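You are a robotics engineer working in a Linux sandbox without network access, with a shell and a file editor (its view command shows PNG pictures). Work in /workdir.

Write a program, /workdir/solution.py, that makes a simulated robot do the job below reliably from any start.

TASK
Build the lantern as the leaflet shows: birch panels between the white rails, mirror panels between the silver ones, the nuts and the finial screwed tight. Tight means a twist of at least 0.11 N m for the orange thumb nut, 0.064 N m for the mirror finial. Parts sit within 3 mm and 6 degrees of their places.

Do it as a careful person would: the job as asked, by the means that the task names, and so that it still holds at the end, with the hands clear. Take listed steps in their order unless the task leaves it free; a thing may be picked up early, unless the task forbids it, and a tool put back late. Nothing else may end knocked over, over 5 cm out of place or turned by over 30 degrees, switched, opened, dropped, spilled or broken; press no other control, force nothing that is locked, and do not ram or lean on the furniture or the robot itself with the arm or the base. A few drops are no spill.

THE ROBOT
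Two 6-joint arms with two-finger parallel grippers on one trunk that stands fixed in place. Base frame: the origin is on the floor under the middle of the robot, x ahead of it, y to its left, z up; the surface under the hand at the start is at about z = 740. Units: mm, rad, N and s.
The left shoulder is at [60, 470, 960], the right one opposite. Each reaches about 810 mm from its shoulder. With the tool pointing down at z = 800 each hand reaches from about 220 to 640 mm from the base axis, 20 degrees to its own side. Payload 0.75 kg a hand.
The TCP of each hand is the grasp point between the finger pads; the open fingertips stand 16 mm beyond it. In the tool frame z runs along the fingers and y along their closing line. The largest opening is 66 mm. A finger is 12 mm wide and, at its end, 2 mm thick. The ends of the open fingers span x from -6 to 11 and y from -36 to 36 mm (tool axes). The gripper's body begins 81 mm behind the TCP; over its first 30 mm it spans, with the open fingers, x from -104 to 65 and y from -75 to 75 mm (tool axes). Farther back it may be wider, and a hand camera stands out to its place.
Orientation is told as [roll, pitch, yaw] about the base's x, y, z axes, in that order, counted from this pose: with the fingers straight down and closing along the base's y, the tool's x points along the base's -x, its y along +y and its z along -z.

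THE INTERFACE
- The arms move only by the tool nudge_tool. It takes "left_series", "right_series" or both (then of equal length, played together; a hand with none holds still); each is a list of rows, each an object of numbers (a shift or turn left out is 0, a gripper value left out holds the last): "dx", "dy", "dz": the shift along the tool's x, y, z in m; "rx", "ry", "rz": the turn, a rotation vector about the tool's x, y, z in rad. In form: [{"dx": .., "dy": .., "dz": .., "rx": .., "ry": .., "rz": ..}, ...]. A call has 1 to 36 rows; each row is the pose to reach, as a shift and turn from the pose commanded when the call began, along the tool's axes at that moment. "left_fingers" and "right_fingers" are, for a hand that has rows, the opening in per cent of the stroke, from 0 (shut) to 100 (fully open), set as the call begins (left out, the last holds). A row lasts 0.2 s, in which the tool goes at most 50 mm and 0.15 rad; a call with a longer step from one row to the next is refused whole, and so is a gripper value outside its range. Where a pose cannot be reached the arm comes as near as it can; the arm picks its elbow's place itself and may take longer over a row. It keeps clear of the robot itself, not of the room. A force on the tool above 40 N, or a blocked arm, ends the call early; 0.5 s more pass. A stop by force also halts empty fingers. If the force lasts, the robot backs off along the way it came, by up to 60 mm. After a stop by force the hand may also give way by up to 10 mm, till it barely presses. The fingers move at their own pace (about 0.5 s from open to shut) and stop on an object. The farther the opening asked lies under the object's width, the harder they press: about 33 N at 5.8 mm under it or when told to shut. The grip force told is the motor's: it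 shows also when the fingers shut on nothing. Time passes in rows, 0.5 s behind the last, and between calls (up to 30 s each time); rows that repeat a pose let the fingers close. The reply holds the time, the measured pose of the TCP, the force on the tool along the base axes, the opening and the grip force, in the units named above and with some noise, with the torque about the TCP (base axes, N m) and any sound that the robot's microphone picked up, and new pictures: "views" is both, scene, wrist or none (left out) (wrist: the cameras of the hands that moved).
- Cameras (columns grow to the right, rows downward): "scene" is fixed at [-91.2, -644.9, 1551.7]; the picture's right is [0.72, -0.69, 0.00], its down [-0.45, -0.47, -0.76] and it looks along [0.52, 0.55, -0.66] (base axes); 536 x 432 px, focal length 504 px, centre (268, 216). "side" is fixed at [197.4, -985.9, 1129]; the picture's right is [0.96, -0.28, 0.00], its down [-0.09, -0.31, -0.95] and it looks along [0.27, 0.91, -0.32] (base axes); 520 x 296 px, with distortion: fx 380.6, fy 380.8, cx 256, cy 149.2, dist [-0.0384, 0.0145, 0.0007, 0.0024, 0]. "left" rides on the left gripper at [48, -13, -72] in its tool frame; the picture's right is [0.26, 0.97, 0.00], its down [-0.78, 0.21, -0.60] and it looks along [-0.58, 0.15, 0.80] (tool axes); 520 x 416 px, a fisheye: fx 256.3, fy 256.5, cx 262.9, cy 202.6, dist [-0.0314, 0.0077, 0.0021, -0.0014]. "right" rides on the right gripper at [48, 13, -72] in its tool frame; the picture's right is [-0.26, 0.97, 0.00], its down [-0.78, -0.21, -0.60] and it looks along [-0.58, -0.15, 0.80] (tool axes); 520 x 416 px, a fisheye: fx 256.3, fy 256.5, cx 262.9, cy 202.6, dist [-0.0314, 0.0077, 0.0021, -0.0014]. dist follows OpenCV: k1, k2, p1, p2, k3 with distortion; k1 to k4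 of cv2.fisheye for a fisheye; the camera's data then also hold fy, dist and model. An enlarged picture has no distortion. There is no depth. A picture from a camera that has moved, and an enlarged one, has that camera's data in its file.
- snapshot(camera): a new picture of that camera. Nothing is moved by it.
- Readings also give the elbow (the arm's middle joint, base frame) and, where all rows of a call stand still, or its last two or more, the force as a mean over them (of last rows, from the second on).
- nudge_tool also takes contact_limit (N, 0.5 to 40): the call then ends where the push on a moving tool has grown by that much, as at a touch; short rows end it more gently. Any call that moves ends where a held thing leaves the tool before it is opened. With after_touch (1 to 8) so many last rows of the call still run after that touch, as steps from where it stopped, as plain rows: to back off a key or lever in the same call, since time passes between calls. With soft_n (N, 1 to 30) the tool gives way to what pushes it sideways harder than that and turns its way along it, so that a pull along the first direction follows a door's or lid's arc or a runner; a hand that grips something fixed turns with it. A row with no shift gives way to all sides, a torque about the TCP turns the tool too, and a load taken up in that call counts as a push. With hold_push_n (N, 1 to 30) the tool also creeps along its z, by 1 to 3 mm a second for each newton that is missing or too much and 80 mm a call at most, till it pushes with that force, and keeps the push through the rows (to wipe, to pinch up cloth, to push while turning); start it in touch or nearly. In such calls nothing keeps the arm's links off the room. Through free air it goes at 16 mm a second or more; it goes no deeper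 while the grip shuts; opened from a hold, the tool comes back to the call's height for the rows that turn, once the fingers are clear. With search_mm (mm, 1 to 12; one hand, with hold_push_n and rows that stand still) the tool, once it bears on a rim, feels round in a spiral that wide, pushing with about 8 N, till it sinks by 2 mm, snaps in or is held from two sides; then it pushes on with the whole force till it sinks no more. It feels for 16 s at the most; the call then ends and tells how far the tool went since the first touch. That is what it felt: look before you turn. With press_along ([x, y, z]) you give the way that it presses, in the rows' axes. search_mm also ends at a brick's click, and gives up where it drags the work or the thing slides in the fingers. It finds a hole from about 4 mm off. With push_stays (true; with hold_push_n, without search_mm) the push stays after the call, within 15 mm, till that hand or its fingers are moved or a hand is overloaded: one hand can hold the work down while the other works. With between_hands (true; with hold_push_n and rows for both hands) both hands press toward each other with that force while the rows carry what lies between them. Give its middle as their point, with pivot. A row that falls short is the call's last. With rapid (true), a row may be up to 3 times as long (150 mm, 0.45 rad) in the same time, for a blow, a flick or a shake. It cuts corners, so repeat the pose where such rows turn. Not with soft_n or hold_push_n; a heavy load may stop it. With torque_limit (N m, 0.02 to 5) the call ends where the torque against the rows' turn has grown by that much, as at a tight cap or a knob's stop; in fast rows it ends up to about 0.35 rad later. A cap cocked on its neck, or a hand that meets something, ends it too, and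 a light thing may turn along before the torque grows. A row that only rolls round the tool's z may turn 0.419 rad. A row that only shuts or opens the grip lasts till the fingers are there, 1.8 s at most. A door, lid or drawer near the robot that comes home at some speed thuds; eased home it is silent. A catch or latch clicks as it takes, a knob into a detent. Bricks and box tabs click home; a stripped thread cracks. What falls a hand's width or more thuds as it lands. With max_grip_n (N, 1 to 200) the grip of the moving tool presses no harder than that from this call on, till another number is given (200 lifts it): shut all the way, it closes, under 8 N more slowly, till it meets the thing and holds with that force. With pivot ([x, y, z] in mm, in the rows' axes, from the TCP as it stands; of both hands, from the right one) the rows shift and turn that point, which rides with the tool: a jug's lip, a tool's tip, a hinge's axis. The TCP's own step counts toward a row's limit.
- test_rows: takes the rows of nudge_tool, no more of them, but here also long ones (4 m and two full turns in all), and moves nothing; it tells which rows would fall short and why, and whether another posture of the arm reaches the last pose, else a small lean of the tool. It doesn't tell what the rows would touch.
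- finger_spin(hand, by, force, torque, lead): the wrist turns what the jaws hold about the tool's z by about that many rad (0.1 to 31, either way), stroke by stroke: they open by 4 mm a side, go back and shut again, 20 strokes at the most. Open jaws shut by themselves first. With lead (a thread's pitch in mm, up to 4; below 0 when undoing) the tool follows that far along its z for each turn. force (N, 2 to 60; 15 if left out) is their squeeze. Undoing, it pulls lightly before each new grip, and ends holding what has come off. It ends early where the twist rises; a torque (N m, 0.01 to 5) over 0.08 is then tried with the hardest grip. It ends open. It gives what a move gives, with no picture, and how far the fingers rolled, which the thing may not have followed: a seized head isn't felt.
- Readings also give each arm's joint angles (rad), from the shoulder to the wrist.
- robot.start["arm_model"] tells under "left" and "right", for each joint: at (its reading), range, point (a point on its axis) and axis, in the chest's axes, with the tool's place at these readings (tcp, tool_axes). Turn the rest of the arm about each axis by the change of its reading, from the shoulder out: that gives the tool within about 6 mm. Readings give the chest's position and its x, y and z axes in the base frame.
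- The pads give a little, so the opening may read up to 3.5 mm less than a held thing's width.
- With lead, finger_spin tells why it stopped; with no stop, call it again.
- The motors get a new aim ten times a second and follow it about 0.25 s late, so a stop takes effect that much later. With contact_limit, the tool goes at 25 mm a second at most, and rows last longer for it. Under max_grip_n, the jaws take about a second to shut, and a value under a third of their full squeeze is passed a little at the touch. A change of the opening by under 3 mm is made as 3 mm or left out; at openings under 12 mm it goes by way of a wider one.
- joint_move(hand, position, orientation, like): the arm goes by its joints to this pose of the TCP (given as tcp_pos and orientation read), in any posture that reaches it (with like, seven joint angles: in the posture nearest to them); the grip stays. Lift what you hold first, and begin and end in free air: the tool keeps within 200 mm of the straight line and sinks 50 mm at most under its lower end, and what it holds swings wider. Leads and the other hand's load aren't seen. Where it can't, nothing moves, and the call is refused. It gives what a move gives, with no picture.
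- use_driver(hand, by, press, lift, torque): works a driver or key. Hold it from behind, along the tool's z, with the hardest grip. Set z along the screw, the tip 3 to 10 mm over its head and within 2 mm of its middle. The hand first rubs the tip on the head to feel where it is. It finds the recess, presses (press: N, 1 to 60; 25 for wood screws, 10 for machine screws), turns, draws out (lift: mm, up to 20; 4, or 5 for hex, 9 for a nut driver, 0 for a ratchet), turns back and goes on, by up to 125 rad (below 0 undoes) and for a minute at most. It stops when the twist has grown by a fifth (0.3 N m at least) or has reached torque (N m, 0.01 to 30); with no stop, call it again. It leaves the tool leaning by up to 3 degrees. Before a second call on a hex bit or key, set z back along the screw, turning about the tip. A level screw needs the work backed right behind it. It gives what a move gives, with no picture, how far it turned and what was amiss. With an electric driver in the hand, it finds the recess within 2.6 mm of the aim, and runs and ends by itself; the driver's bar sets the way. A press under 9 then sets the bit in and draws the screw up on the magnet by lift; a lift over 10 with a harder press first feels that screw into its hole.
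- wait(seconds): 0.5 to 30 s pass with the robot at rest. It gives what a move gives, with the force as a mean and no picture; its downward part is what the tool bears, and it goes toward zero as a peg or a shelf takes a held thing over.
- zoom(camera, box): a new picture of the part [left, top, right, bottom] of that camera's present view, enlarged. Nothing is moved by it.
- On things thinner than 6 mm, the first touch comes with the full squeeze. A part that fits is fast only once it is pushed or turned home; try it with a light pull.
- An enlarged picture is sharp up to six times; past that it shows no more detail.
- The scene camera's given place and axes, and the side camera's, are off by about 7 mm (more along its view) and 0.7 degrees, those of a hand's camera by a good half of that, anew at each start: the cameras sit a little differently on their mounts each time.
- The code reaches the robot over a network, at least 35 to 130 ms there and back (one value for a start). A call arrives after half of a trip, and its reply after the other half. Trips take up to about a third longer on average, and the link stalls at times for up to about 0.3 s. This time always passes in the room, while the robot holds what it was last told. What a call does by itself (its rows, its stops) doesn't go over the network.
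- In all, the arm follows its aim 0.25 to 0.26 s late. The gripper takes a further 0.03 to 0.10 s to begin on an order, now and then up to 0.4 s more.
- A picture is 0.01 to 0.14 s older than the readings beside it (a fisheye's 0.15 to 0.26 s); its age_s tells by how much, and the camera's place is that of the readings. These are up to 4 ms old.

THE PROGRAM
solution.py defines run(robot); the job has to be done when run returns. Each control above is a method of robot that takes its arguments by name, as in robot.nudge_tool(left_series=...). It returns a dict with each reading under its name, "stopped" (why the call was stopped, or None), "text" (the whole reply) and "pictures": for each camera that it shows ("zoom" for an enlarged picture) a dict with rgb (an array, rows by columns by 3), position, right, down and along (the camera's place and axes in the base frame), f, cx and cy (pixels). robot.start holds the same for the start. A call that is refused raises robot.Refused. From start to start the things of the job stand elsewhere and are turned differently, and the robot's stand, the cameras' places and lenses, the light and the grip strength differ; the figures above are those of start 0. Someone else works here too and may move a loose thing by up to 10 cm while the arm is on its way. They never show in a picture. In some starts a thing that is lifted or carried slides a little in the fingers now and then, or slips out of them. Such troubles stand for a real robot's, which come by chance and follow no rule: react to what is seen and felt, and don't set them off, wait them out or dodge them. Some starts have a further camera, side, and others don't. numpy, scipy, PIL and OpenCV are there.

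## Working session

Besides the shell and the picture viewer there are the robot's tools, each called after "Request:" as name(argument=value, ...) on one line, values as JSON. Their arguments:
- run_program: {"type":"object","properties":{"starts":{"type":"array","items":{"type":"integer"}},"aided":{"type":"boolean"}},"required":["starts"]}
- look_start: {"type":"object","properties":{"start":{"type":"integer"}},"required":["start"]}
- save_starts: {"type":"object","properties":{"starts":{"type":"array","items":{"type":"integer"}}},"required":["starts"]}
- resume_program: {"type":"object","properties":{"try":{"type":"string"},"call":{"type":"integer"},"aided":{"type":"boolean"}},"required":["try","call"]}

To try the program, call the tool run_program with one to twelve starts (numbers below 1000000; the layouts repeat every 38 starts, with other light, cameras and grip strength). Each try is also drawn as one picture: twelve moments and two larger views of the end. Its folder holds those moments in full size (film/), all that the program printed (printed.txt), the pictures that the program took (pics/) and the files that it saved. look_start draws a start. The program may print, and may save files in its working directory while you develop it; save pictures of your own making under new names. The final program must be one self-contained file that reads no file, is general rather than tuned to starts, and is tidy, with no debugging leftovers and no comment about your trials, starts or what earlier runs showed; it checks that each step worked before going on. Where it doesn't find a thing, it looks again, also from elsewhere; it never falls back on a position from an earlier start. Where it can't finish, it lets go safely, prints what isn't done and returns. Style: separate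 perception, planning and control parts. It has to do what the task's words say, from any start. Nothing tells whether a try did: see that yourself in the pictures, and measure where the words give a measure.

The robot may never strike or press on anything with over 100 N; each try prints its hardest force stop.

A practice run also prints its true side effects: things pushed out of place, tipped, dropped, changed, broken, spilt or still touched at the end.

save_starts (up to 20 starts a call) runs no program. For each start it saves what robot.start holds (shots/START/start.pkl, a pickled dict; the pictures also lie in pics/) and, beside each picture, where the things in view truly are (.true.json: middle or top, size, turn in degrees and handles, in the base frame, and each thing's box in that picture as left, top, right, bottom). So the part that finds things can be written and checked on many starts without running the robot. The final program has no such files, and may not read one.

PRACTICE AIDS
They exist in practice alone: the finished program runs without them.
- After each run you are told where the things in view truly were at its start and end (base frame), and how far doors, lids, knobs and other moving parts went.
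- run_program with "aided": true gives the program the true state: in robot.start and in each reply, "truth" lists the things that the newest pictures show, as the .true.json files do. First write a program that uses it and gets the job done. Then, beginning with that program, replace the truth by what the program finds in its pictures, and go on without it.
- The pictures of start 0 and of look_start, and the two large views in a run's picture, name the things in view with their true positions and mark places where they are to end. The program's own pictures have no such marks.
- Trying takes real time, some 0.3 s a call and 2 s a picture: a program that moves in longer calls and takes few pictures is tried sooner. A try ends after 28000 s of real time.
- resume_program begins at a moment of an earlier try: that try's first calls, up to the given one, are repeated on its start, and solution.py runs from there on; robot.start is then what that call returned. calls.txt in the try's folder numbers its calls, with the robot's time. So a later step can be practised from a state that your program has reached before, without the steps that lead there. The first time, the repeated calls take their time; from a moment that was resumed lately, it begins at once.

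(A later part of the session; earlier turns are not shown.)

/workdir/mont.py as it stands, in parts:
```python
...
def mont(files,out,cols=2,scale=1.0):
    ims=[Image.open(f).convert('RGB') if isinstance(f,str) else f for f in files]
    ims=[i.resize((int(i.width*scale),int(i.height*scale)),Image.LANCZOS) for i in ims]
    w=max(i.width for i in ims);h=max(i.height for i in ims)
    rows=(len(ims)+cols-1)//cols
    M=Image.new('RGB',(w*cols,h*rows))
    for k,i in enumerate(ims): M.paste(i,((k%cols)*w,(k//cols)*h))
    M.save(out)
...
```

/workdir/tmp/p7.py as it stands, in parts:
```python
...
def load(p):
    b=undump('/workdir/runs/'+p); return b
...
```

```bash
cd /workdir; python3 - <<'E'
from PIL import Image, ImageDraw
from mont import mont
ns="912 913 925 926 929 941 942 949 950 953 954 964 965 976 977 984 985 997 998 1003 1004 1015 1016".split()
ims=[]
for n in ns:
    i=Image.open(f'runs/027_start28/pics/{n}_zoom.png').convert('RGB')
    i.thumbnail((330,330)); ImageDraw.Draw(i).text((3,3),n,fill=(255,255,0)); ims.append(i)
i=Image.open('runs/027_start28/pics/1030_left.png').convert('RGB'); i.thumbnail((330,330)); ims.append(i)
mont(ims,'/tmp/s28.png',6,1.0)
E
cat src/l_arm.py
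```

```text
class Arm:
    """One arm with its hand and camera, working in the world's axes."""

    PAD_GIVE = 4.5

    def __init__(self, link, side, world):
        self.link, self.side, self.world = link, side, world
        self.drive = Drive(link, side)
        self.lens = View(link.robot.start["pictures"][side])
        self.other = self.load = None

    @property
    def calibration(self):
        return self.world.calibration

    @property
    def tool(self):
        return self.calibration.tool(self.side, self.drive.q)

    @property
    def goal(self):
        return self.calibration.tool(self.side, self.drive.goal)

    @property
    def held(self):
        """The pose of what the hand holds."""
        return self.tool @ self.load.in_hand

    @property
    def tipping(self):
        """The angle by which what the hand holds has turned in the fingers."""
        return gap(self.load.in_hand, inverse(self.load.grasp.tool))[1]

    def holding(self, pose):
        """The tool's pose at which what the hand holds is at a pose."""
        return pose @ inverse(self.load.in_hand)

    @property
    def hand(self):
        return Hand(self.side, self.drive.q, self.drive.opening, self.load)

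    def room(self, *without, alone=False):
        return self.world.room(self.side, [] if alone else [self.other.hand], without)

    def readings(self, tool):
        q = self.calibration.readings(self.side, tool)
        if q is None:
            raise Trouble("a pose is out of reach")
        return q

    def line(self, *tools):
        """The postures along straight lines through poses of the tool."""
        path = []
        for start, end in zip((self.goal, *tools), tools):
            count = int(max(np.array(gap(start, end)) / [8, 0.05])) + 1
            path += [self.readings(blend(start, end, step / count)) for step in range(1, count + 1)]
        return path

    def feels(self, width):
        """Whether the shut fingers have something of a width between them."""
        return self.drive.opening > max(1., width - self.PAD_GIVE)

    def _check(self, reply):
        """Raises what went wrong in a move, if anything did."""
        if self.load and not self.feels(self.load.grasp.width):
            lost, self.load = self.load.thing, None
            lost.pose = self.tool
            raise Lost(lost, "the %s slipped out of the fingers" % lost.kind.name)
        if reply["stopped"] and not stopped_by_twist(reply):
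            raise Trouble("the %s arm was stopped: %s" % (self.side, reply["stopped"]))

    def follow(self, path, **options):
        self._check(self.drive.follow(path, **options))

    def glide(self, *tools, **options):
        """Goes along straight lines through poses of the tool."""
        self.follow(self.line(*tools), **options)

    def can_travel(self, q):
        return self.room().route(self.drive.goal, q, STROKE, self.load) is not None

    def travel(self, q, opening=None, exactly=False, **options):
        """Goes to a posture by a free way. To be there `exactly`, it doesn't rely on the drive's count."""
        widest = max(self.drive.opening, opening or 0)
        route = self.room().route(self.drive.goal, q, widest, self.load)
        if route is None:
            raise Blocked("no free way for the %s arm" % self.side)
        self.follow(route, opening=opening, **options)
        off = np.abs(self.drive.q - q).max()
        note("travel", self.side, len(route), off * 1e3, self.drive.sure)
        if exactly or off > 0.04 or not self.drive.sure:
            self.drive.restart(q)

    def _step_to(self, point, target):
        """The turns of the three big joints that take a point of the hand to a target."""
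        q, step = self.drive.q, np.zeros(6)
        for _ in range(3):
            tool = self.calibration.tool(self.side, q + step)
            slopes = tool[:3, :3] @ (adjoint(shift(*-point)) @ jacobian(self.side, q + step))[:3, :3]
            step[:3] += np.linalg.solve(slopes, target - apply(tool, point))
        return step, slopes

    def aim(self, point, target, hover, tolerance):
        """Sets a point of the hand over a target, so that the shoulder alone can take it there.

        Only the shoulder moves without jerks, and the wrist's joints are the worst. The longer it
        takes, the less is asked.
        """
        for allowed in tolerance * np.linspace(1, 2.2, 13):
            step, slopes = self._step_to(point, target)
            sideways = slopes[:2] - np.outer(slopes[:2, 1], slopes[2] / slopes[2, 1])
            misses = np.linalg.norm(sideways, axis=0) * np.abs(step[:3])
            height = slopes[2, 1] * -step[1]
            note("aim", self.side, misses * np.sign(step[:3]), height)
            step[:3] *= misses > np.array([0.7, np.inf, 1.]) * allowed
            if abs(height - hover) > hover / 2:
                step[1] = (hover - height) / slopes[2, 1]
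            if not step.any():
                break
            self._check(self.drive.trim(step))

    def dip(self, point, height):
        """Takes a point of the hand to a height with the shoulder alone."""
        here = apply(self.tool, point)
        rate = self._step_to(point, here)[1][2, 1]
        step = np.array([0, (height - here[2]) / rate, 0, 0, 0, 0])
        self._check(self.drive.trim(step, rows=1 + int(abs(height - here[2]) / 4)))

    def grip(self, force=FULL_GRIP):
        self.drive.work_fingers(0., max_grip_n=force)

    def let_go(self, opening):
        self.load = None
        self.drive.work_fingers(opening)

    def back_out(self, by=None):
        """Goes straight up from wherever the hand is."""
        self.drive.relax()
        self.drive.follow(self.room().climb(self.drive.goal, self.drive.opening, self.load, by), speed=55.)

    def view_of(self, picture):
        q = self.drive.q
        tool = self.calibration.tool(self.side, q)
        blockers = [fingers(self.drive.opening).grown(1.5).at(tool),
                    hand_solids(self.other.side, self.other.drive.opening).grown(1.5).at(self.other.tool)]
        view = View(picture, tool @ self.calibration.mount[self.side], self.calibration.camera_cov(self.side, q),
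                    Solids.join(blockers))
        view.side, view.q = self.side, q
        return view

    def wide_picture(self):
        return self.link.call("snapshot", camera=self.side)["pictures"][self.side]

    def wide_view(self):
        return self.view_of(self.wide_picture())

    def close_view(self, points):
        """An enlarged view that takes in the given points, as far as the camera can."""
        pixels = self.lens.pixels(apply(inverse(self.calibration.camera(self.side, self.drive.q)), points))
        size = np.array(self.lens.rgb.shape[1::-1])
        low, high = np.clip(pixels.min(0), 0, size), np.clip(pixels.max(0), 0, size)
        half = np.clip((high - low).max() / 2 + 6, 42, size.min() / 2)
        middle = np.clip((low + high) / 2, half, size - half)
        frame = np.r_[middle - half, middle + half].tolist()
        return self.view_of(self.link.call("zoom", camera=self.side, box=frame)["pictures"]["zoom"])


class Screw:
    """Turns a threaded part down stroke by stroke, clockwise as seen from above.

    `angle` is how far the hand has turned within its sweep and `left` how far the part has yet to
    turn, both in degrees. Past the part's seat the fingers slip, so the grip sets the twist.
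    """

    TEST, SURPLUS, OVERRUN = 30, 60, 540
    PUSH, RAISE = 5., 1.5
    FAST, SLOW = 1.4, 0.4

    def __init__(self, arm, put):
        self.arm, self.put, self.kind, self.grasp = arm, put, arm.load.thing.kind, arm.load.grasp
        self.thread, self.hold, self.sweep = self.kind.thread, inverse(arm.load.in_hand), round(put.sweep / DEG)
        self.angle, self.left = round(put.lead / DEG), self.thread.turn

    def pose(self, angle, left):
        return shift(z=self.thread.pitch * max(left, 0) / 360) @ self.put.pose @ turn_z(self.put.lead - angle * DEG)

    def tool(self, over):
        return shift(z=over) @ self.pose(self.angle, self.left) @ self.hold

    def _swing(self, angle, left, over, **options):
        count = 2 + abs(angle - self.angle) // 6
        steps = np.linspace((self.angle, self.left), (angle, left), count)
        path = [self.arm.readings(shift(z=over) @ self.pose(*step) @ self.hold) for step in steps]
        self.angle, self.left = angle, left
        self.arm.follow(path, **options)

    def start(self):
        """Turns the part a little under a light push, for the thread to catch."""
        by = min(round(CATCH_STEPS * SWEEP_STEP / DEG), self.sweep - self.angle)
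        self._swing(self.angle + by, self.left - by, -self.PUSH, speed=80.)

    def undo(self):
        """Turns a part that has just been started back off its thread."""
        self._swing(round(self.put.lead / DEG), self.thread.turn, 0., speed=80.)

    def turn(self, by, spin, **options):
        """Grips the part and turns it on."""
        by = min(by, self.sweep - self.angle)
        self._swing(self.angle + by, self.left - by, 0., spin=spin, wait=2 if self.thread.grip == FULL_GRIP else 4,
                    opening=0., max_grip_n=self.thread.grip, **options)
        note("stroke", self.angle, self.left, self.arm.drive.opening, twist6(self.arm), (self.arm.tool @ inverse(self.hold))[:3, 3] - self.pose(self.angle, self.left)[:3, 3])
        if not self.arm.feels(self.grasp.width):
            raise Trouble("the fingers came off the %s" % self.kind.name)

    def turn_back(self, angle=0):
        """Lets go, and turns back to an angle, or to the next one at which the fingers fit on the part again."""
        self.hold = self.grasp.tool
        angle += (self.angle - angle) % (360 // self.kind.folds) if self.kind.folds else 0
        self._swing(angle, self.left, self.RAISE, spin=self.FAST, wait=2, opening=self.put.opening)
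        note("back", (self.arm.tool @ inverse(self.hold))[:3, 3] - self.pose(self.angle, self.left)[:3, 3])

    def run_down(self):
        wrist = np.linalg.norm(apply(self.hold, (0, 0, -HAND))[:2])
        while self.left > 0:
            if self.angle == self.sweep:
                self.turn_back()
            self.turn(self.left, min(self.FAST, np.sqrt(110 / (wrist + 1))))

    def tighten_round(self):
        """Tight once a short stroke, well past the seat, is ended by half as much twist again as is needed.

        The joints' friction may hide the twist in one posture, so the strokes begin at changing angles.
        """
        angles = itertools.cycle(range(0, self.sweep - self.TEST + 1, self.TEST))
        while self.left > -self.SURPLUS:
            self.turn_back()
            self.turn(self.TEST, self.SLOW)
        while self.left > -self.OVERRUN:
            self.turn_back(next(angles))
            self.arm.grip()
            self.turn(self.TEST, self.SLOW, torque_limit=1.5 * self.thread.twist)
            if stopped_by_twist(self.arm.link.reply):
                return True
        return False

    def tighten_square(self):
        """Tight once the part stays behind and its corners force the fingers apart."""
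        while self.left > -self.OVERRUN:
            if self.angle == self.sweep:
                self.turn_back()
            self.turn(self.TEST, self.SLOW)
            if self.arm.drive.opening > self.grasp.width + 1.5:
                return True
        return False

    def drive_home(self):
        self.run_down()
        if not (self.tighten_square() if self.kind.folds else self.tighten_round()):
            raise Trouble("the %s doesn't get tight" % self.kind.name)
```

View /tmp/s28.png

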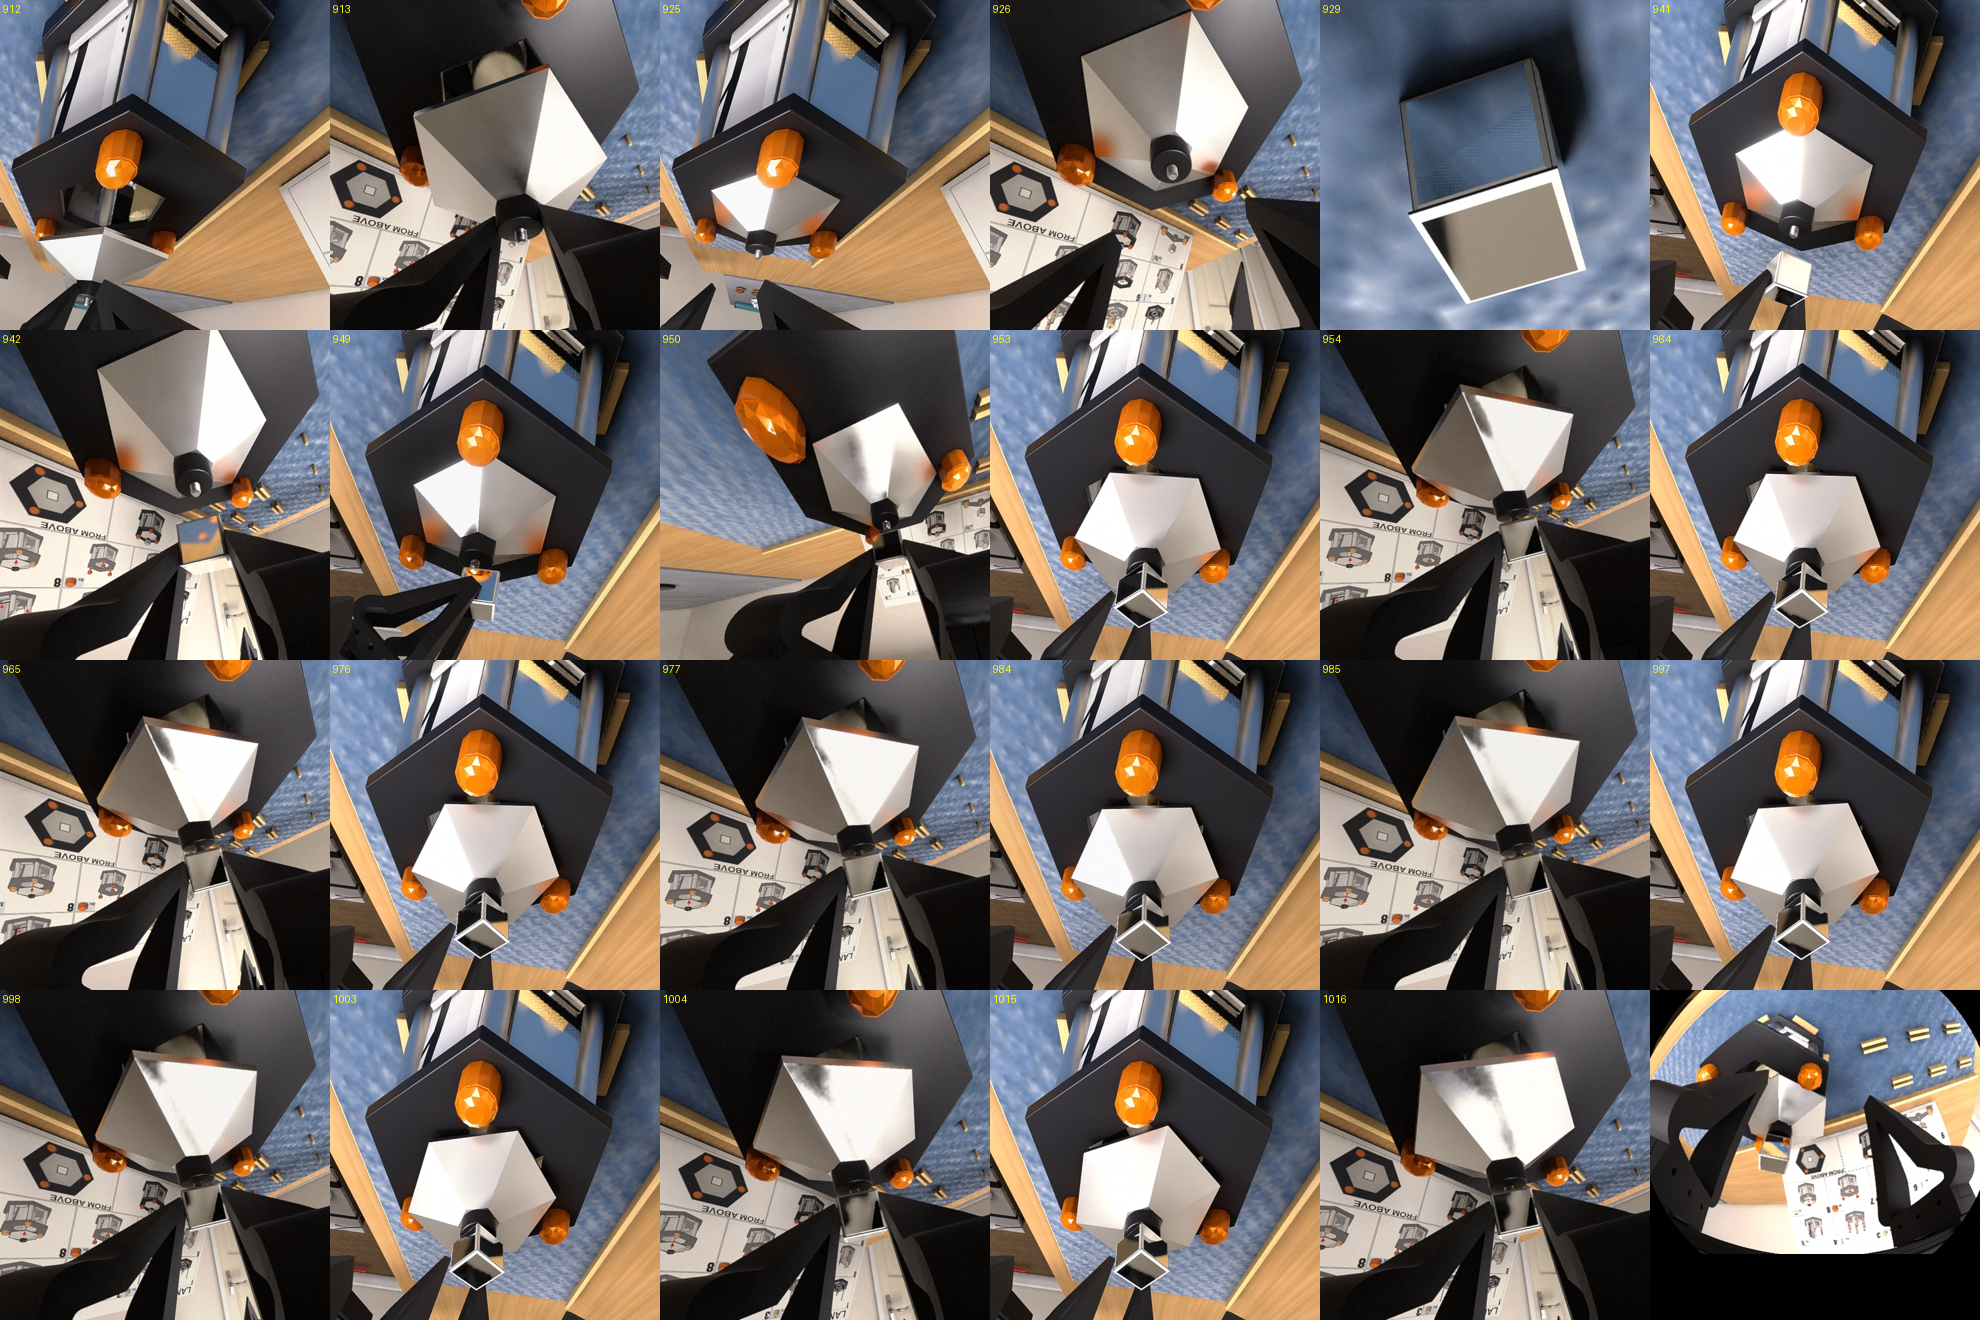

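```bash
cd /workdir; sed -n 860,925p runs/027_start28/calls.txt | tr '\n' ';'; echo; python3 - <<'E'
import json,glob
for n in "929 941 942 949 950 953 954 964 965 976 977".split():
    d=json.load(open(f'runs/027_start28/pics/{n}_zoom.json')); print(n,{k:d[k] for k in d if k in('position','t','time','age_s','along','camera')})
E
python3 mont.py /tmp/s28b.png 4 0.95 runs/027_start28/pics/{941,942,949,950,953,954,964,965}_zoom.png; cat src/n_look.py; grep -n "FINIAL\|Thread" src/*.py
```

```text
860 1382.5 s nudge_tool;861 1383.3 s nudge_tool;862 1384.3 s nudge_tool;863 1385.0 s nudge_tool;864 1386.8 s nudge_tool;865 1387.8 s nudge_tool;866 1387.9 s zoom;867 1388.1 s zoom;868 1393.5 s nudge_tool;869 1394.3 s joint_move;870 1394.4 s zoom;871 1395.4 s nudge_tool;872 1397.4 s nudge_tool;873 1398.2 s nudge_tool;874 1399.6 s nudge_tool;875 1400.5 s nudge_tool;876 1402.7 s nudge_tool;877 1406.4 s nudge_tool;878 1411.6 s nudge_tool;879 1412.4 s joint_move;880 1416.0 s nudge_tool;881 1417.0 s nudge_tool;882 1417.0 s zoom;883 1417.2 s zoom;884 1418.8 s nudge_tool;885 1419.6 s nudge_tool;886 1421.2 s nudge_tool;887 1423.9 s nudge_tool;888 1424.9 s nudge_tool;889 1425.0 s zoom;890 1425.2 s zoom;891 1428.0 s nudge_tool;892 1429.6 s nudge_tool;893 1429.7 s zoom;894 1429.9 s zoom;895 1431.1 s nudge_tool;896 1431.9 s nudge_tool;897 1432.7 s nudge_tool;898 1433.4 s nudge_tool;899 1434.4 s nudge_tool;900 1435.3 s nudge_tool;901 1436.0 s nudge_tool;902 1437.6 s nudge_tool;903 1439.2 s nudge_tool;904 1439.3 s zoom;905 1439.5 s zoom;906 1440.9 s nudge_tool;907 1441.7 s nudge_tool;908 1442.5 s nudge_tool;909 1443.3 s nudge_tool;910 1444.0 s nudge_tool;911 1444.8 s nudge_tool;912 1445.6 s nudge_tool;913 1446.4 s nudge_tool;914 1447.9 s nudge_tool;915 1449.5 s nudge_tool;916 1449.6 s zoom;917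 1449.7 s zoom;918 1450.7 s nudge_tool;919 1451.5 s nudge_tool;920 1452.3 s nudge_tool;921 1453.0 s nudge_tool;922 1454.6 s nudge_tool;923 1456.2 s nudge_tool;924 1456.3 s zoom;925 1456.5 s zoom;
929 {'position': [517.8, -244.2, 846.6], 'along': [-0.9537, 0.116, -0.2773], 'age_s': 0.218}
941 {'position': [517.7, 233.7, 1044.9], 'along': [-0.1266, -0.9743, -0.1864], 'age_s': 0.203}
942 {'position': [431.6, -33.7, 984.5], 'along': [0.5923, 0.7745, -0.2221], 'age_s': 0.195}
949 {'position': [518.3, 233.6, 1045.3], 'along': [-0.1266, -0.9745, -0.1853], 'age_s': 0.173}
950 {'position': [397.9, 50.5, 968.9], 'along': [0.9724, -0.1101, -0.2058], 'age_s': 0.212}
953 {'position': [518.5, 233.6, 1045.2], 'along': [-0.1268, -0.9746, -0.185], 'age_s': 0.172}
954 {'position': [432.2, -35.0, 973.8], 'along': [0.6007, 0.7655, -0.2307], 'age_s': 0.207}
964 {'position': [518.8, 233.6, 1044.9], 'along': [-0.1273, -0.9746, -0.1846], 'age_s': 0.199}
965 {'position': [432.9, -35.6, 973.1], 'along': [0.5911, 0.7764, -0.2186], 'age_s': 0.191}
976 {'position': [518.9, 233.7, 1044.4], 'along': [-0.1276, -0.9746, -0.1841], 'age_s': 0.181}
977 {'position': [433.5, -31.6, 980.4], 'along': [0.5955, 0.7519, -0.2828], 'age_s': 0.186}


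# ======================================================================
# The job: looking for parts and at them
# ======================================================================

class Lookout(Bench):
    """Finds the parts, and measures them on the mat, in the hand and in their places."""

    SURVEY = {"right": ((-110, -30), (-110, -200), (-110, -380), (90, -380), (90, -200), (90, -30)),
              "left": ((-110, 30), (-110, 200), (-110, 350), (90, 350), (90, 200), (90, 30))}
    TABLE = box((-220, 200), (-490, 430), (0,))
    OFF_TABLE = box((-900, -235), (-900, 900), (-50, 200))
    # The merits at which a fallen part counts as found: the longer the search, the less is asked.
    SURE, LIKELY, MAYBE = 1.3, 1.15, 1.02
    # The rounds of a survey: the camera's distance, its swing (degrees), an offset of the spots, and that merit.
    ROUNDS = ((340, 0, 0, LIKELY), (270, 25, 45, LIKELY), (290, -25, -45, MAYBE))

    def missing(self):
        things = self.world.things + [arm.load.thing for arm in self.arms.values() if arm.load]
        return Counter(KIT) - Counter(thing.kind for thing in things)

    def look_over(self, arm, spots, distance, swing=0.):
        views = []
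        for spot in spots:
            q = look_posture(arm.room(alone=True), spot, distance, swing, -5 * DEG)
            if q is not None:
                self.go(arm, q, opening=STROKE, rest=1)
                views.append(arm.wide_view())
                self.anchor(views[-1])
        return views

    def strike_out(self, views):
        """Forgets the loose parts that the views show to be gone."""
        for thing in [thing for kind in KIT for thing in self.world.loose(kind)]:
            among = [self.renewed(view).among(self.world.solids([thing])) for view in views]
            result = fit_resting(thing.kind, thing.pose, among, 2., rests_flat(thing.kind, thing.pose))
            note("still", thing.kind.name, result.match, result.count) if result.match < 0.5 and result.count else None
            if result.count > 100 and result.match < 0.35:
                self.world.things.remove(thing)

    def take_stock(self, views, region, least_fallen=None):
        """Adds the missing parts that the views show in a region, with fallen ones if a merit is given for them."""
        views, world = [self.renewed(view) for view in views], self.world
        keep("stock", views=views, region=region, wanted=self.missing(), things=world.things, root=self.calibration.root, truth=Dev.truth)
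        among = [view.among(world.parts()) for view in views]
        taken = Solids.join([world.parts(), Solids.of([world.from_robot(self.OFF_TABLE)])])
        for kind, pose in find_things(among, region, self.missing(), taken, least_fallen):
            world.things.append(Thing(kind, pose))
            if kind in STANDS and not least_fallen:
                world.things.append(Thing(STANDS[kind], pose))
        note("missing", {kind.name: count for kind, count in self.missing().items()})

    def survey(self, views=(), fallen=True):
        """Looks over the whole table, again from elsewhere while something is missing."""
        views = list(views)
        for distance, swing, offset, merit in self.ROUNDS:
            for side, arm in self.arms.items():
                spots = self.world.from_robot([(x + offset / 2, y + offset, 0) for x, y in self.SURVEY[side]])
                views += self.look_over(arm, spots, distance, swing * DEG)
            if fallen:
                self.strike_out(views[-16:])
            self.take_stock(views[-16:], self.world.from_robot(self.TABLE), merit if fallen else None)
            if not self.missing():
                break

    def search(self, place, merits=(SURE, LIKELY)):
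        """Looks round a place for what is missing, from farther afield for each merit."""
        arm = min(self.arms.values(), key=lambda arm: np.linalg.norm(place - self.calibration.shoulder(arm.side)))
        views, middle = [], np.r_[place[:2], 0]
        for merit, (radius, turn, swing) in zip(merits, ((80., 0, 0), (125., 45, 25))):
            if self.missing():
                views += self.look_over(arm, middle + corners(4, radius, 0., turn * DEG), 280., swing * DEG)
                self.take_stock(views, middle + box((-2, 2), (-2, 2), (0,)) * radius, merit)

    def check_on(self, arm, thing):
        """Measures a loose part with the camera of the hand that is about to take it."""
        kind = thing.kind
        if any(sits_in(slot, thing.pose) for slot in self.world.slots):
            if self.check_place(thing, 0.35) is None:
                raise Lost(thing, "the %s isn't in its slot" % kind.name)
            thing.pose = levelled(thing.pose, FLOOR)
            return
        view = arm.close_view(apply(thing.pose, kind.skin * [1.1, 1.1, 1])).among(self.world.solids([thing]))
        result = fit_seen(kind, thing.pose, view)
        note("seen", kind.name, result.match, result.worst, result.count, tw(inverse(thing.pose) @ result.pose))
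        keep("seen", views=[view], kind=kind, pose=result.pose, guess=thing.pose)
        if result.match < 0.45 or result.count < 20 or result.worst < 0.2 and not upright(thing.pose):
            raise Lost(thing, "the %s isn't where it was" % kind.name)
        pose = min((result.pose @ turn for turn in kind.turns), key=lambda pose: gap(pose, thing.pose)[1])
        thing.pose = levelled(pose) if upright(pose) else pose

    def close_views(self, thing):
        """Both cameras' enlarged views of a part. At the lantern they take that in too, and are anchored on it."""
        points, views = apply(thing.pose, thing.kind.skin * [1.2, 1.2, 1.1]), []
        if in_lantern(thing.pose):
            points = np.vstack([points] + [other.solids.points for other in self.world.placed()])
            self.calibration.allow_slip()
        for arm in self.arms.values():
            view = arm.close_view(points)
            if in_lantern(thing.pose):
                self.anchor(view, thing)
            views.append(view.among(self.world.solids([thing])))
        return views

    def check_load(self, arm, reference):
        """Measures how a part sits in a hand, where it may have slid from a reference pose."""
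        thing = arm.load.thing
        thing.pose = arm.held
        views = self.close_views(thing)
        result = fit_held(thing.kind, arm.tool, slid(reference, arm.load.in_hand), views)
        note("held", thing.kind.name, result.match, result.count, result.pose[:3, 3] - arm.held[:3, 3], tw(inverse(arm.held) @ result.pose)[3:], np.sqrt(np.diag(result.cov))[:3])
        keep("held", views=views, kind=thing.kind, pose=result.pose, guess=arm.held, tool=arm.tool)
        if result.match > 0.4 and result.count > 15:
            arm.load = arm.load._replace(in_hand=inverse(arm.tool) @ result.pose)

    def check_place(self, thing, least_match=0.45):
        """Measures a part that has been let go. Returns its pose, or None if it isn't about where it should be."""
        views = self.close_views(thing)
        result = fit_placed(thing.kind, thing.pose, views)
        note("placed", thing.kind.name, result.match, result.count, tw(inverse(thing.pose) @ result.pose), np.sqrt(np.diag(result.cov))[:3])
        keep("placed", views=views, kind=thing.kind, pose=result.pose, guess=thing.pose)
        return result.pose if result.match > least_match and result.count > 15 else None
src/d_kit.py:72:Thread = namedtuple("Thread", "pitch turn twist grip")
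src/d_kit.py:189:    return Kind("nut", shape, 0, grasps, top, box((0,), (-2, 0, 2), (18, 19)), Thread(1., 2130, 0.11, FULL_GRIP))
src/d_kit.py:197:    return Kind("finial", shape, 4, grasps_at((0, 0, 9), 24., floor=3.), thread=Thread(0.8, 2130, 0.064, 8.))
src/d_kit.py:200:CANDLE, POST, FRAME, ROOF, NUT, FINIAL = (make() for make in
src/d_kit.py:209:KIT = {CANDLE: 1, POST: 6, BIRCH: 3, MIRROR: 3, FRAME: 1, NUT: 3, ROOF: 1, FINIAL: 1}
src/d_kit.py:253:            [seat(FINIAL, shift(z=KNOB_TOP), STUD_TOP, on=ROOF)]]
src/g_finding.py:254:        margin = score + result.match - (0.88 if kind is FINIAL else 1.05)
```

View /tmp/s28b.png

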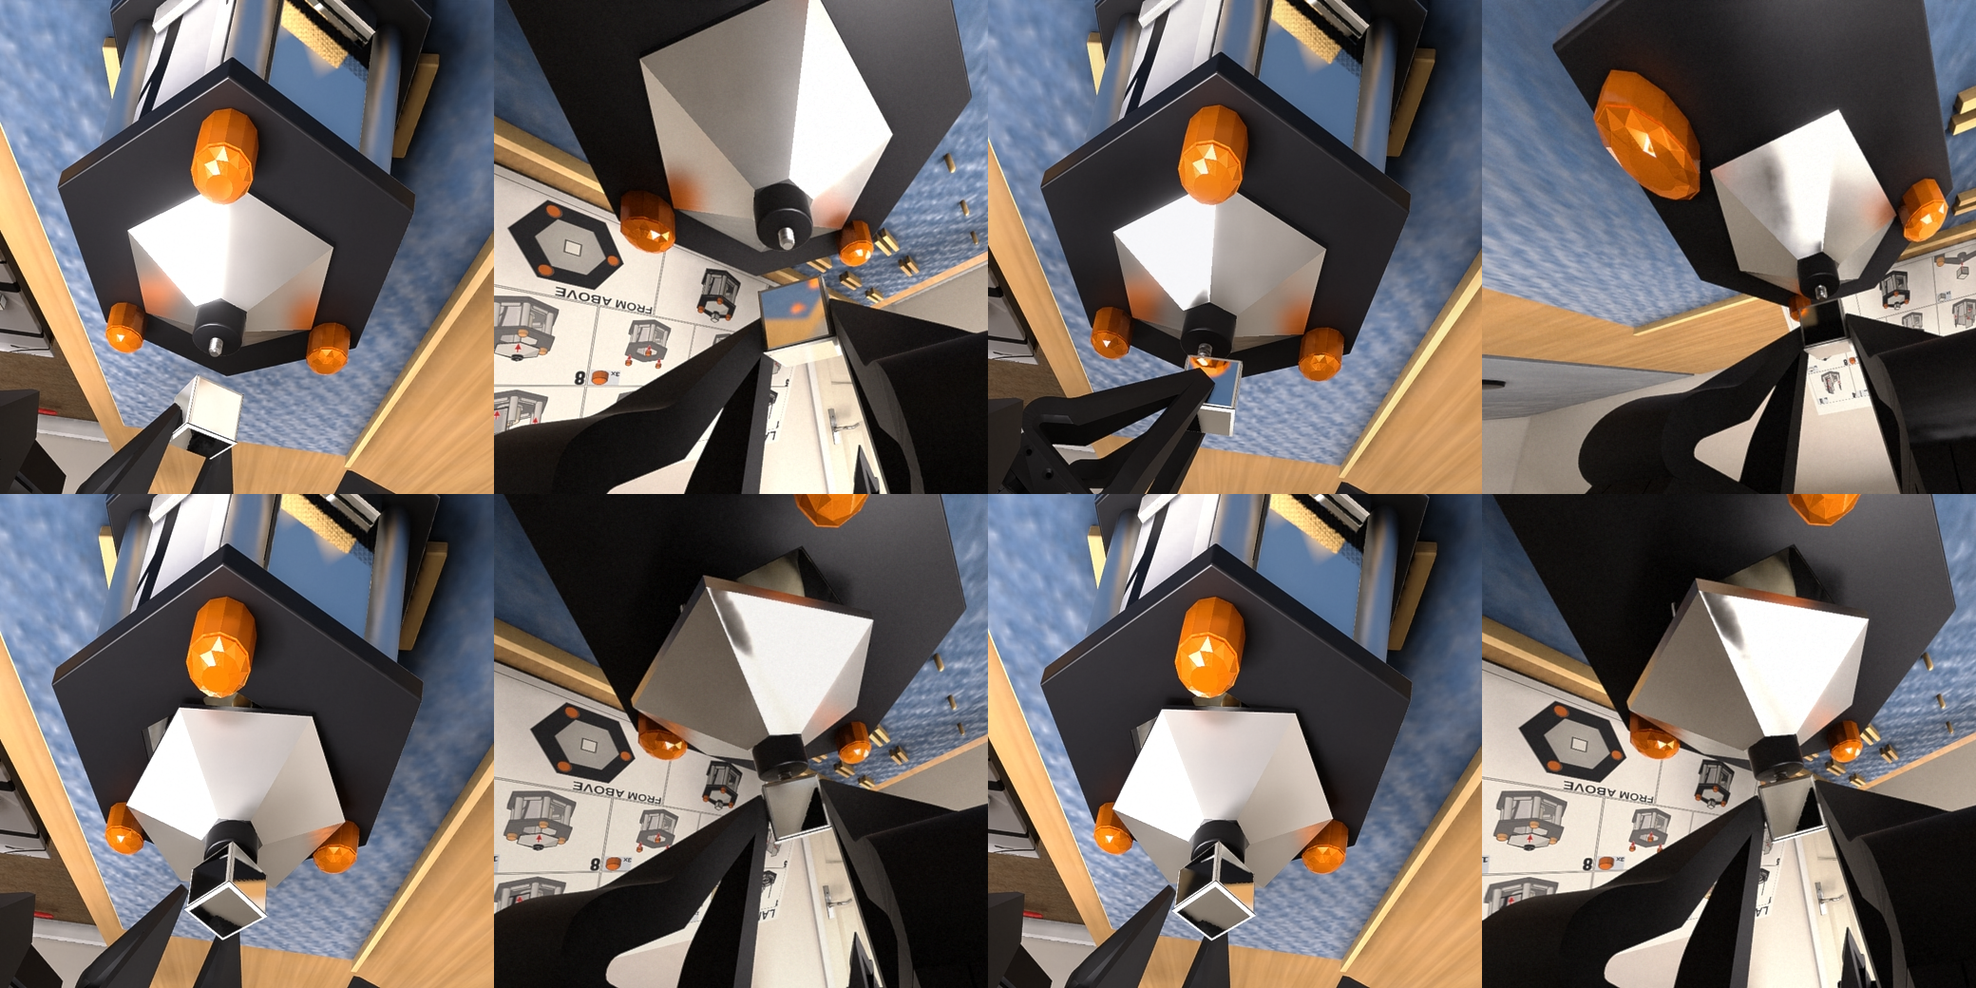

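```bash
cd /workdir; ls; ls dev; ls runs | tr '\n' ' '; echo; cat build.sh; grep -n "CATCH_STEPS\|SWEEP_STEP" src/*.py; sed -n 180,253p src/d_kit.py
```

```text
build.sh
bundle.py
cam.py
dev
fb2.py
fb3.py
final_v7.py
fing.py
fing2.py
fitbase.py
kin1.py
mont.py
pics
rd.py
runs
shots
show.py
solution.py
src
src_old_handover
src_v1
src_v2
src_v3
src_v4
src_v4b
src_v5
src_v6
src_v7
start0
sysid.py
t1.py
t2.py
t3.py
tmp
base.py
e1.py
e10.py
e11.py
e12.py
e13.py
e14.py
e15.py
e16.py
e17.py
e2.py
e3.py
e4.py
e5.py
e6.py
e7.py
e8.py
e9.py
harness.py
layouts.py
lib.py
mock.py
strip.py
sub.py
vis.py
xlib.py
002_start0 003_start0 004_start0 004_start38 005_start0 005_start14 005_start3 005_start5 006_start0 007_start0 007_start14 007_start3 007_start5 008_start0 008_start114 008_start38 008_start76 009_start0 009_start114 009_start38 009_start76 010_start0 010_start114 010_start38 010_start76 011_start0 011_start1 011_start3 011_start9 012_start0 012_start1 012_start2 012_start3 013_start38 013_start40 013_start41 013_start45 013_start47 013_start52 014_start45 015_start0 015_start114 015_start38 015_start76 016_start0 016_start40 016_start43 016_start56 016_start77 017_start0 018_start117 018_start119 018_start127 018_start132 018_start382 018_start384 018_start386 018_start390 018_start47 018_start52 019_start115 019_start117 019_start119 019_start120 019_start121 019_start122 019_start125 019_start128 019_start129 019_start392 019_start47 019_start52 020_start115 020_start119 020_start122 020_start128 020_start129 020_start132 020_start383 020_start769 021_start1147 021_start1150 021_start117 021_start129 021_start132 021_start152 021_start156 021_start168 021_start169 021_start171 021_start392 021_start52 022_start117 023_start20 023_start207 023_start208 023_start21 023_start22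 023_start23 023_start233 023_start24 023_start25 023_start26 023_start27 023_start392 024_start208 024_start56 025_start170 025_start195 025_start208 026_start170 026_start195 026_start208 027_start246 027_start28 027_start29 027_start30 027_start31 027_start32 027_start33 027_start34 027_start35 027_start36 027_start37 
#!/bin/bash
cd /workdir; cat src/[a-z]_*.py dev/harness.py dev/$1.py > solution.py; python3 -m pyflakes solution.py 2>/dev/null | head; python3 -c "exec(open('solution.py').read())"
src/i_grasps.py:17:SWEEP_STEP, LEAST_STEPS, CATCH_STEPS = 10 * DEG, 4, 6
src/i_grasps.py:56:    kind, count = place.kind, round(2 * np.pi / SWEEP_STEP)
src/i_grasps.py:58:    poses = [place.pose @ turn_z(-step * SWEEP_STEP) for step in range(count)]
src/i_grasps.py:71:            cost, lead = min((strain(postures[(first + lead) % count]) + 0.3 * max(0, CATCH_STEPS - steps + lead), lead)
src/i_grasps.py:73:            pose, sweep = poses[(first + lead) % count], steps * SWEEP_STEP
src/i_grasps.py:74:            yield Stance(cost + 3 / sweep, room.side, grasp, pose, pose @ grasp.tool, opening, sweep, lead * SWEEP_STEP)
src/l_arm.py:201:        by = min(round(CATCH_STEPS * SWEEP_STEP / DEG), self.sweep - self.angle)


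def nut_kind():
    radius, top = 10.75, 14.5
    shape = ([np.vstack([prism(24, radius, 0, top), corners(12, 4.5, 20.5)])],
             [circle(radius, top, 0, 36), circle(radius, 0, 0, 36)],
             [dict(radius=radius, low=1, high=top - 1, step=2.)])
    grasps = grasps_at((0, 0, 0), 21., tilts=(0, 10, 20, 30, 35, 40, 45, 50, 60, 70), floor=2.)
    grasps = [*grasps, *lying_grasps(7, 21., 8.)]
    return Kind("nut", shape, 0, grasps, top, box((0,), (-2, 0, 2), (18, 19)), Thread(1., 2130, 0.11, FULL_GRIP))


def finial_kind():
    half, top = 12.2, 23.
    edges = [polygon(rectangle(half, half, top), step=2.), polygon(rectangle(12, 12, 0), step=6.)]
    edges += uprights(rectangle(12, 12, 0), 0, top, 3.)
    shape = [box((-half, half), (-half, half), (0, top))], edges
    return Kind("finial", shape, 4, grasps_at((0, 0, 9), 24., floor=3.), thread=Thread(0.8, 2130, 0.064, 8.))


CANDLE, POST, FRAME, ROOF, NUT, FINIAL = (make() for make in
                                          (candle_kind, post_kind, frame_kind, roof_kind, nut_kind, finial_kind))
BIRCH, MIRROR = panel_kind("birch panel", box((-1, 1), range(-20, 21, 5), (91,))), panel_kind("mirror panel")
PANELS = (BIRCH, MIRROR)
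HOLDER_TOP = 10.5
HOLDER = Model([box((-10, 10), (-23, 23), (0, HOLDER_TOP))], [polygon(rectangle(10, 23, HOLDER_TOP))])
PEG = Model([prism(8, 4.5, 0, 21)], [circle(4.5, 21)])
# What keeps a part upright on the mat, and stays there.
STANDS = {POST: PEG, BIRCH: HOLDER, MIRROR: HOLDER}
KIT = {CANDLE: 1, POST: 6, BIRCH: 3, MIRROR: 3, FRAME: 1, NUT: 3, ROOF: 1, FINIAL: 1}

FLOOR = 15.8
POST_TOP = FLOOR + 94.8
FRAME_TOP = POST_TOP + 8.5
ROOF_FOOT = FRAME_TOP - 5.5
KNOB_TOP, STUD_TOP = ROOF_FOOT + 39.8, ROOF_FOOT + 48.5

# A place for a part: its pose there, the turns that do as well, and the way out as steps aside (along
# the part's x) and up. If something takes the part in, `mouth` is the height of the part's underside
# where the two first meet. `skews` are the angles by which a hand may stand askew there, and `slacks`
# the poses, each with a cost, from which the part slides home by itself. `on` is the kind of part that
# carries the place, if that isn't the base, and `cost` what it costs to leave a part there for a while.
Place = namedtuple("Place", "kind pose turns way mouth skews slacks on cost",
                   defaults=[None, (0.,), [(np.eye(4), 0.)], None, 2.])
SLOT_SLACKS = [(shift(z=rise) @ turn_z(yaw * DEG) @ turn_y(-inward * DEG), rise / 3 + inward + 1.5 * abs(yaw))
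               for rise, inward, yaw in ((0, 0, 0), (3, 0, 0), (6, 0, 0), (5, 1.5, 0), (6, 3, 0), (7, 4, 0),
                                         (7, 4, 1), (7, 4, -1), (7, 5, 0))]
SLOT_WAY = [(0, RAIL_TOP - FLOOR + 10), (15, RAIL_TOP - FLOOR + 10), (15, POST_TOP - FLOOR + 16)]


def seat(kind, pose, mouth, over=24., on=None):
    return Place(kind, pose, kind.turns, [(0, mouth - pose[2, 3] + over)], mouth, on=on)


def slot(kind, side):
    """A panel comes down beside the two posts and then goes in between them."""
    pose = turn_z(side * 60 * DEG) @ shift(SLOT, 0, FLOOR)
    return Place(kind, pose, kind.turns, SLOT_WAY, RAIL_TOP, slacks=SLOT_SLACKS)


# The frame rests on the rods' tips where it is turned a little from its seat.
PERCHES = [seat(FRAME, shift(z=ROD_TOPS[0]) @ turn_z(yaw * DEG), ROD_TOPS[0], over=40.) for yaw in (8, -8)]


def leaflet(white_sides):
    """The leaflet's steps in their order, each a list of places."""
    return [[seat(CANDLE, shift(z=FLOOR), RING_TOP, over=55.)],
            [seat(POST, shift(*RODS[rod, :2], FLOOR), ROD_TOPS[rod]) for rod in range(6)],
            [slot(BIRCH, side) for side in range(6) if side in white_sides],
            [slot(MIRROR, side) for side in range(6) if side not in white_sides],
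            [seat(FRAME, shift(z=POST_TOP), ROD_TOPS[0])],
            [seat(NUT, shift(*RODS[rod, :2], FRAME_TOP), ROD_TOPS[rod]) for rod in (0, 2, 4)],
            [seat(ROOF, shift(z=ROOF_FOOT), FRAME_TOP, over=32., on=FRAME)],
            [seat(FINIAL, shift(z=KNOB_TOP), STUD_TOP, on=ROOF)]]
```

```bash
cd /workdir; for r in runs/*/printed.txt; do if grep -q "PULL" $r; then echo "== $r"; grep -E "PECK (nut|finial)|PULL|placed roof|TROUBLE" $r | cut -c1-140 | awk '/PECK/{printf "\n   %s", substr($0,1,75); next} /PULL/{printf " | %s", $NF; next} /placed roof/{printf " [roof %s]", substr($0,1,100); next} {printf "\n   !! %s",$0}'; echo; fi; done | tail -230 | cut -c1-260
```

```text
(no output)
```

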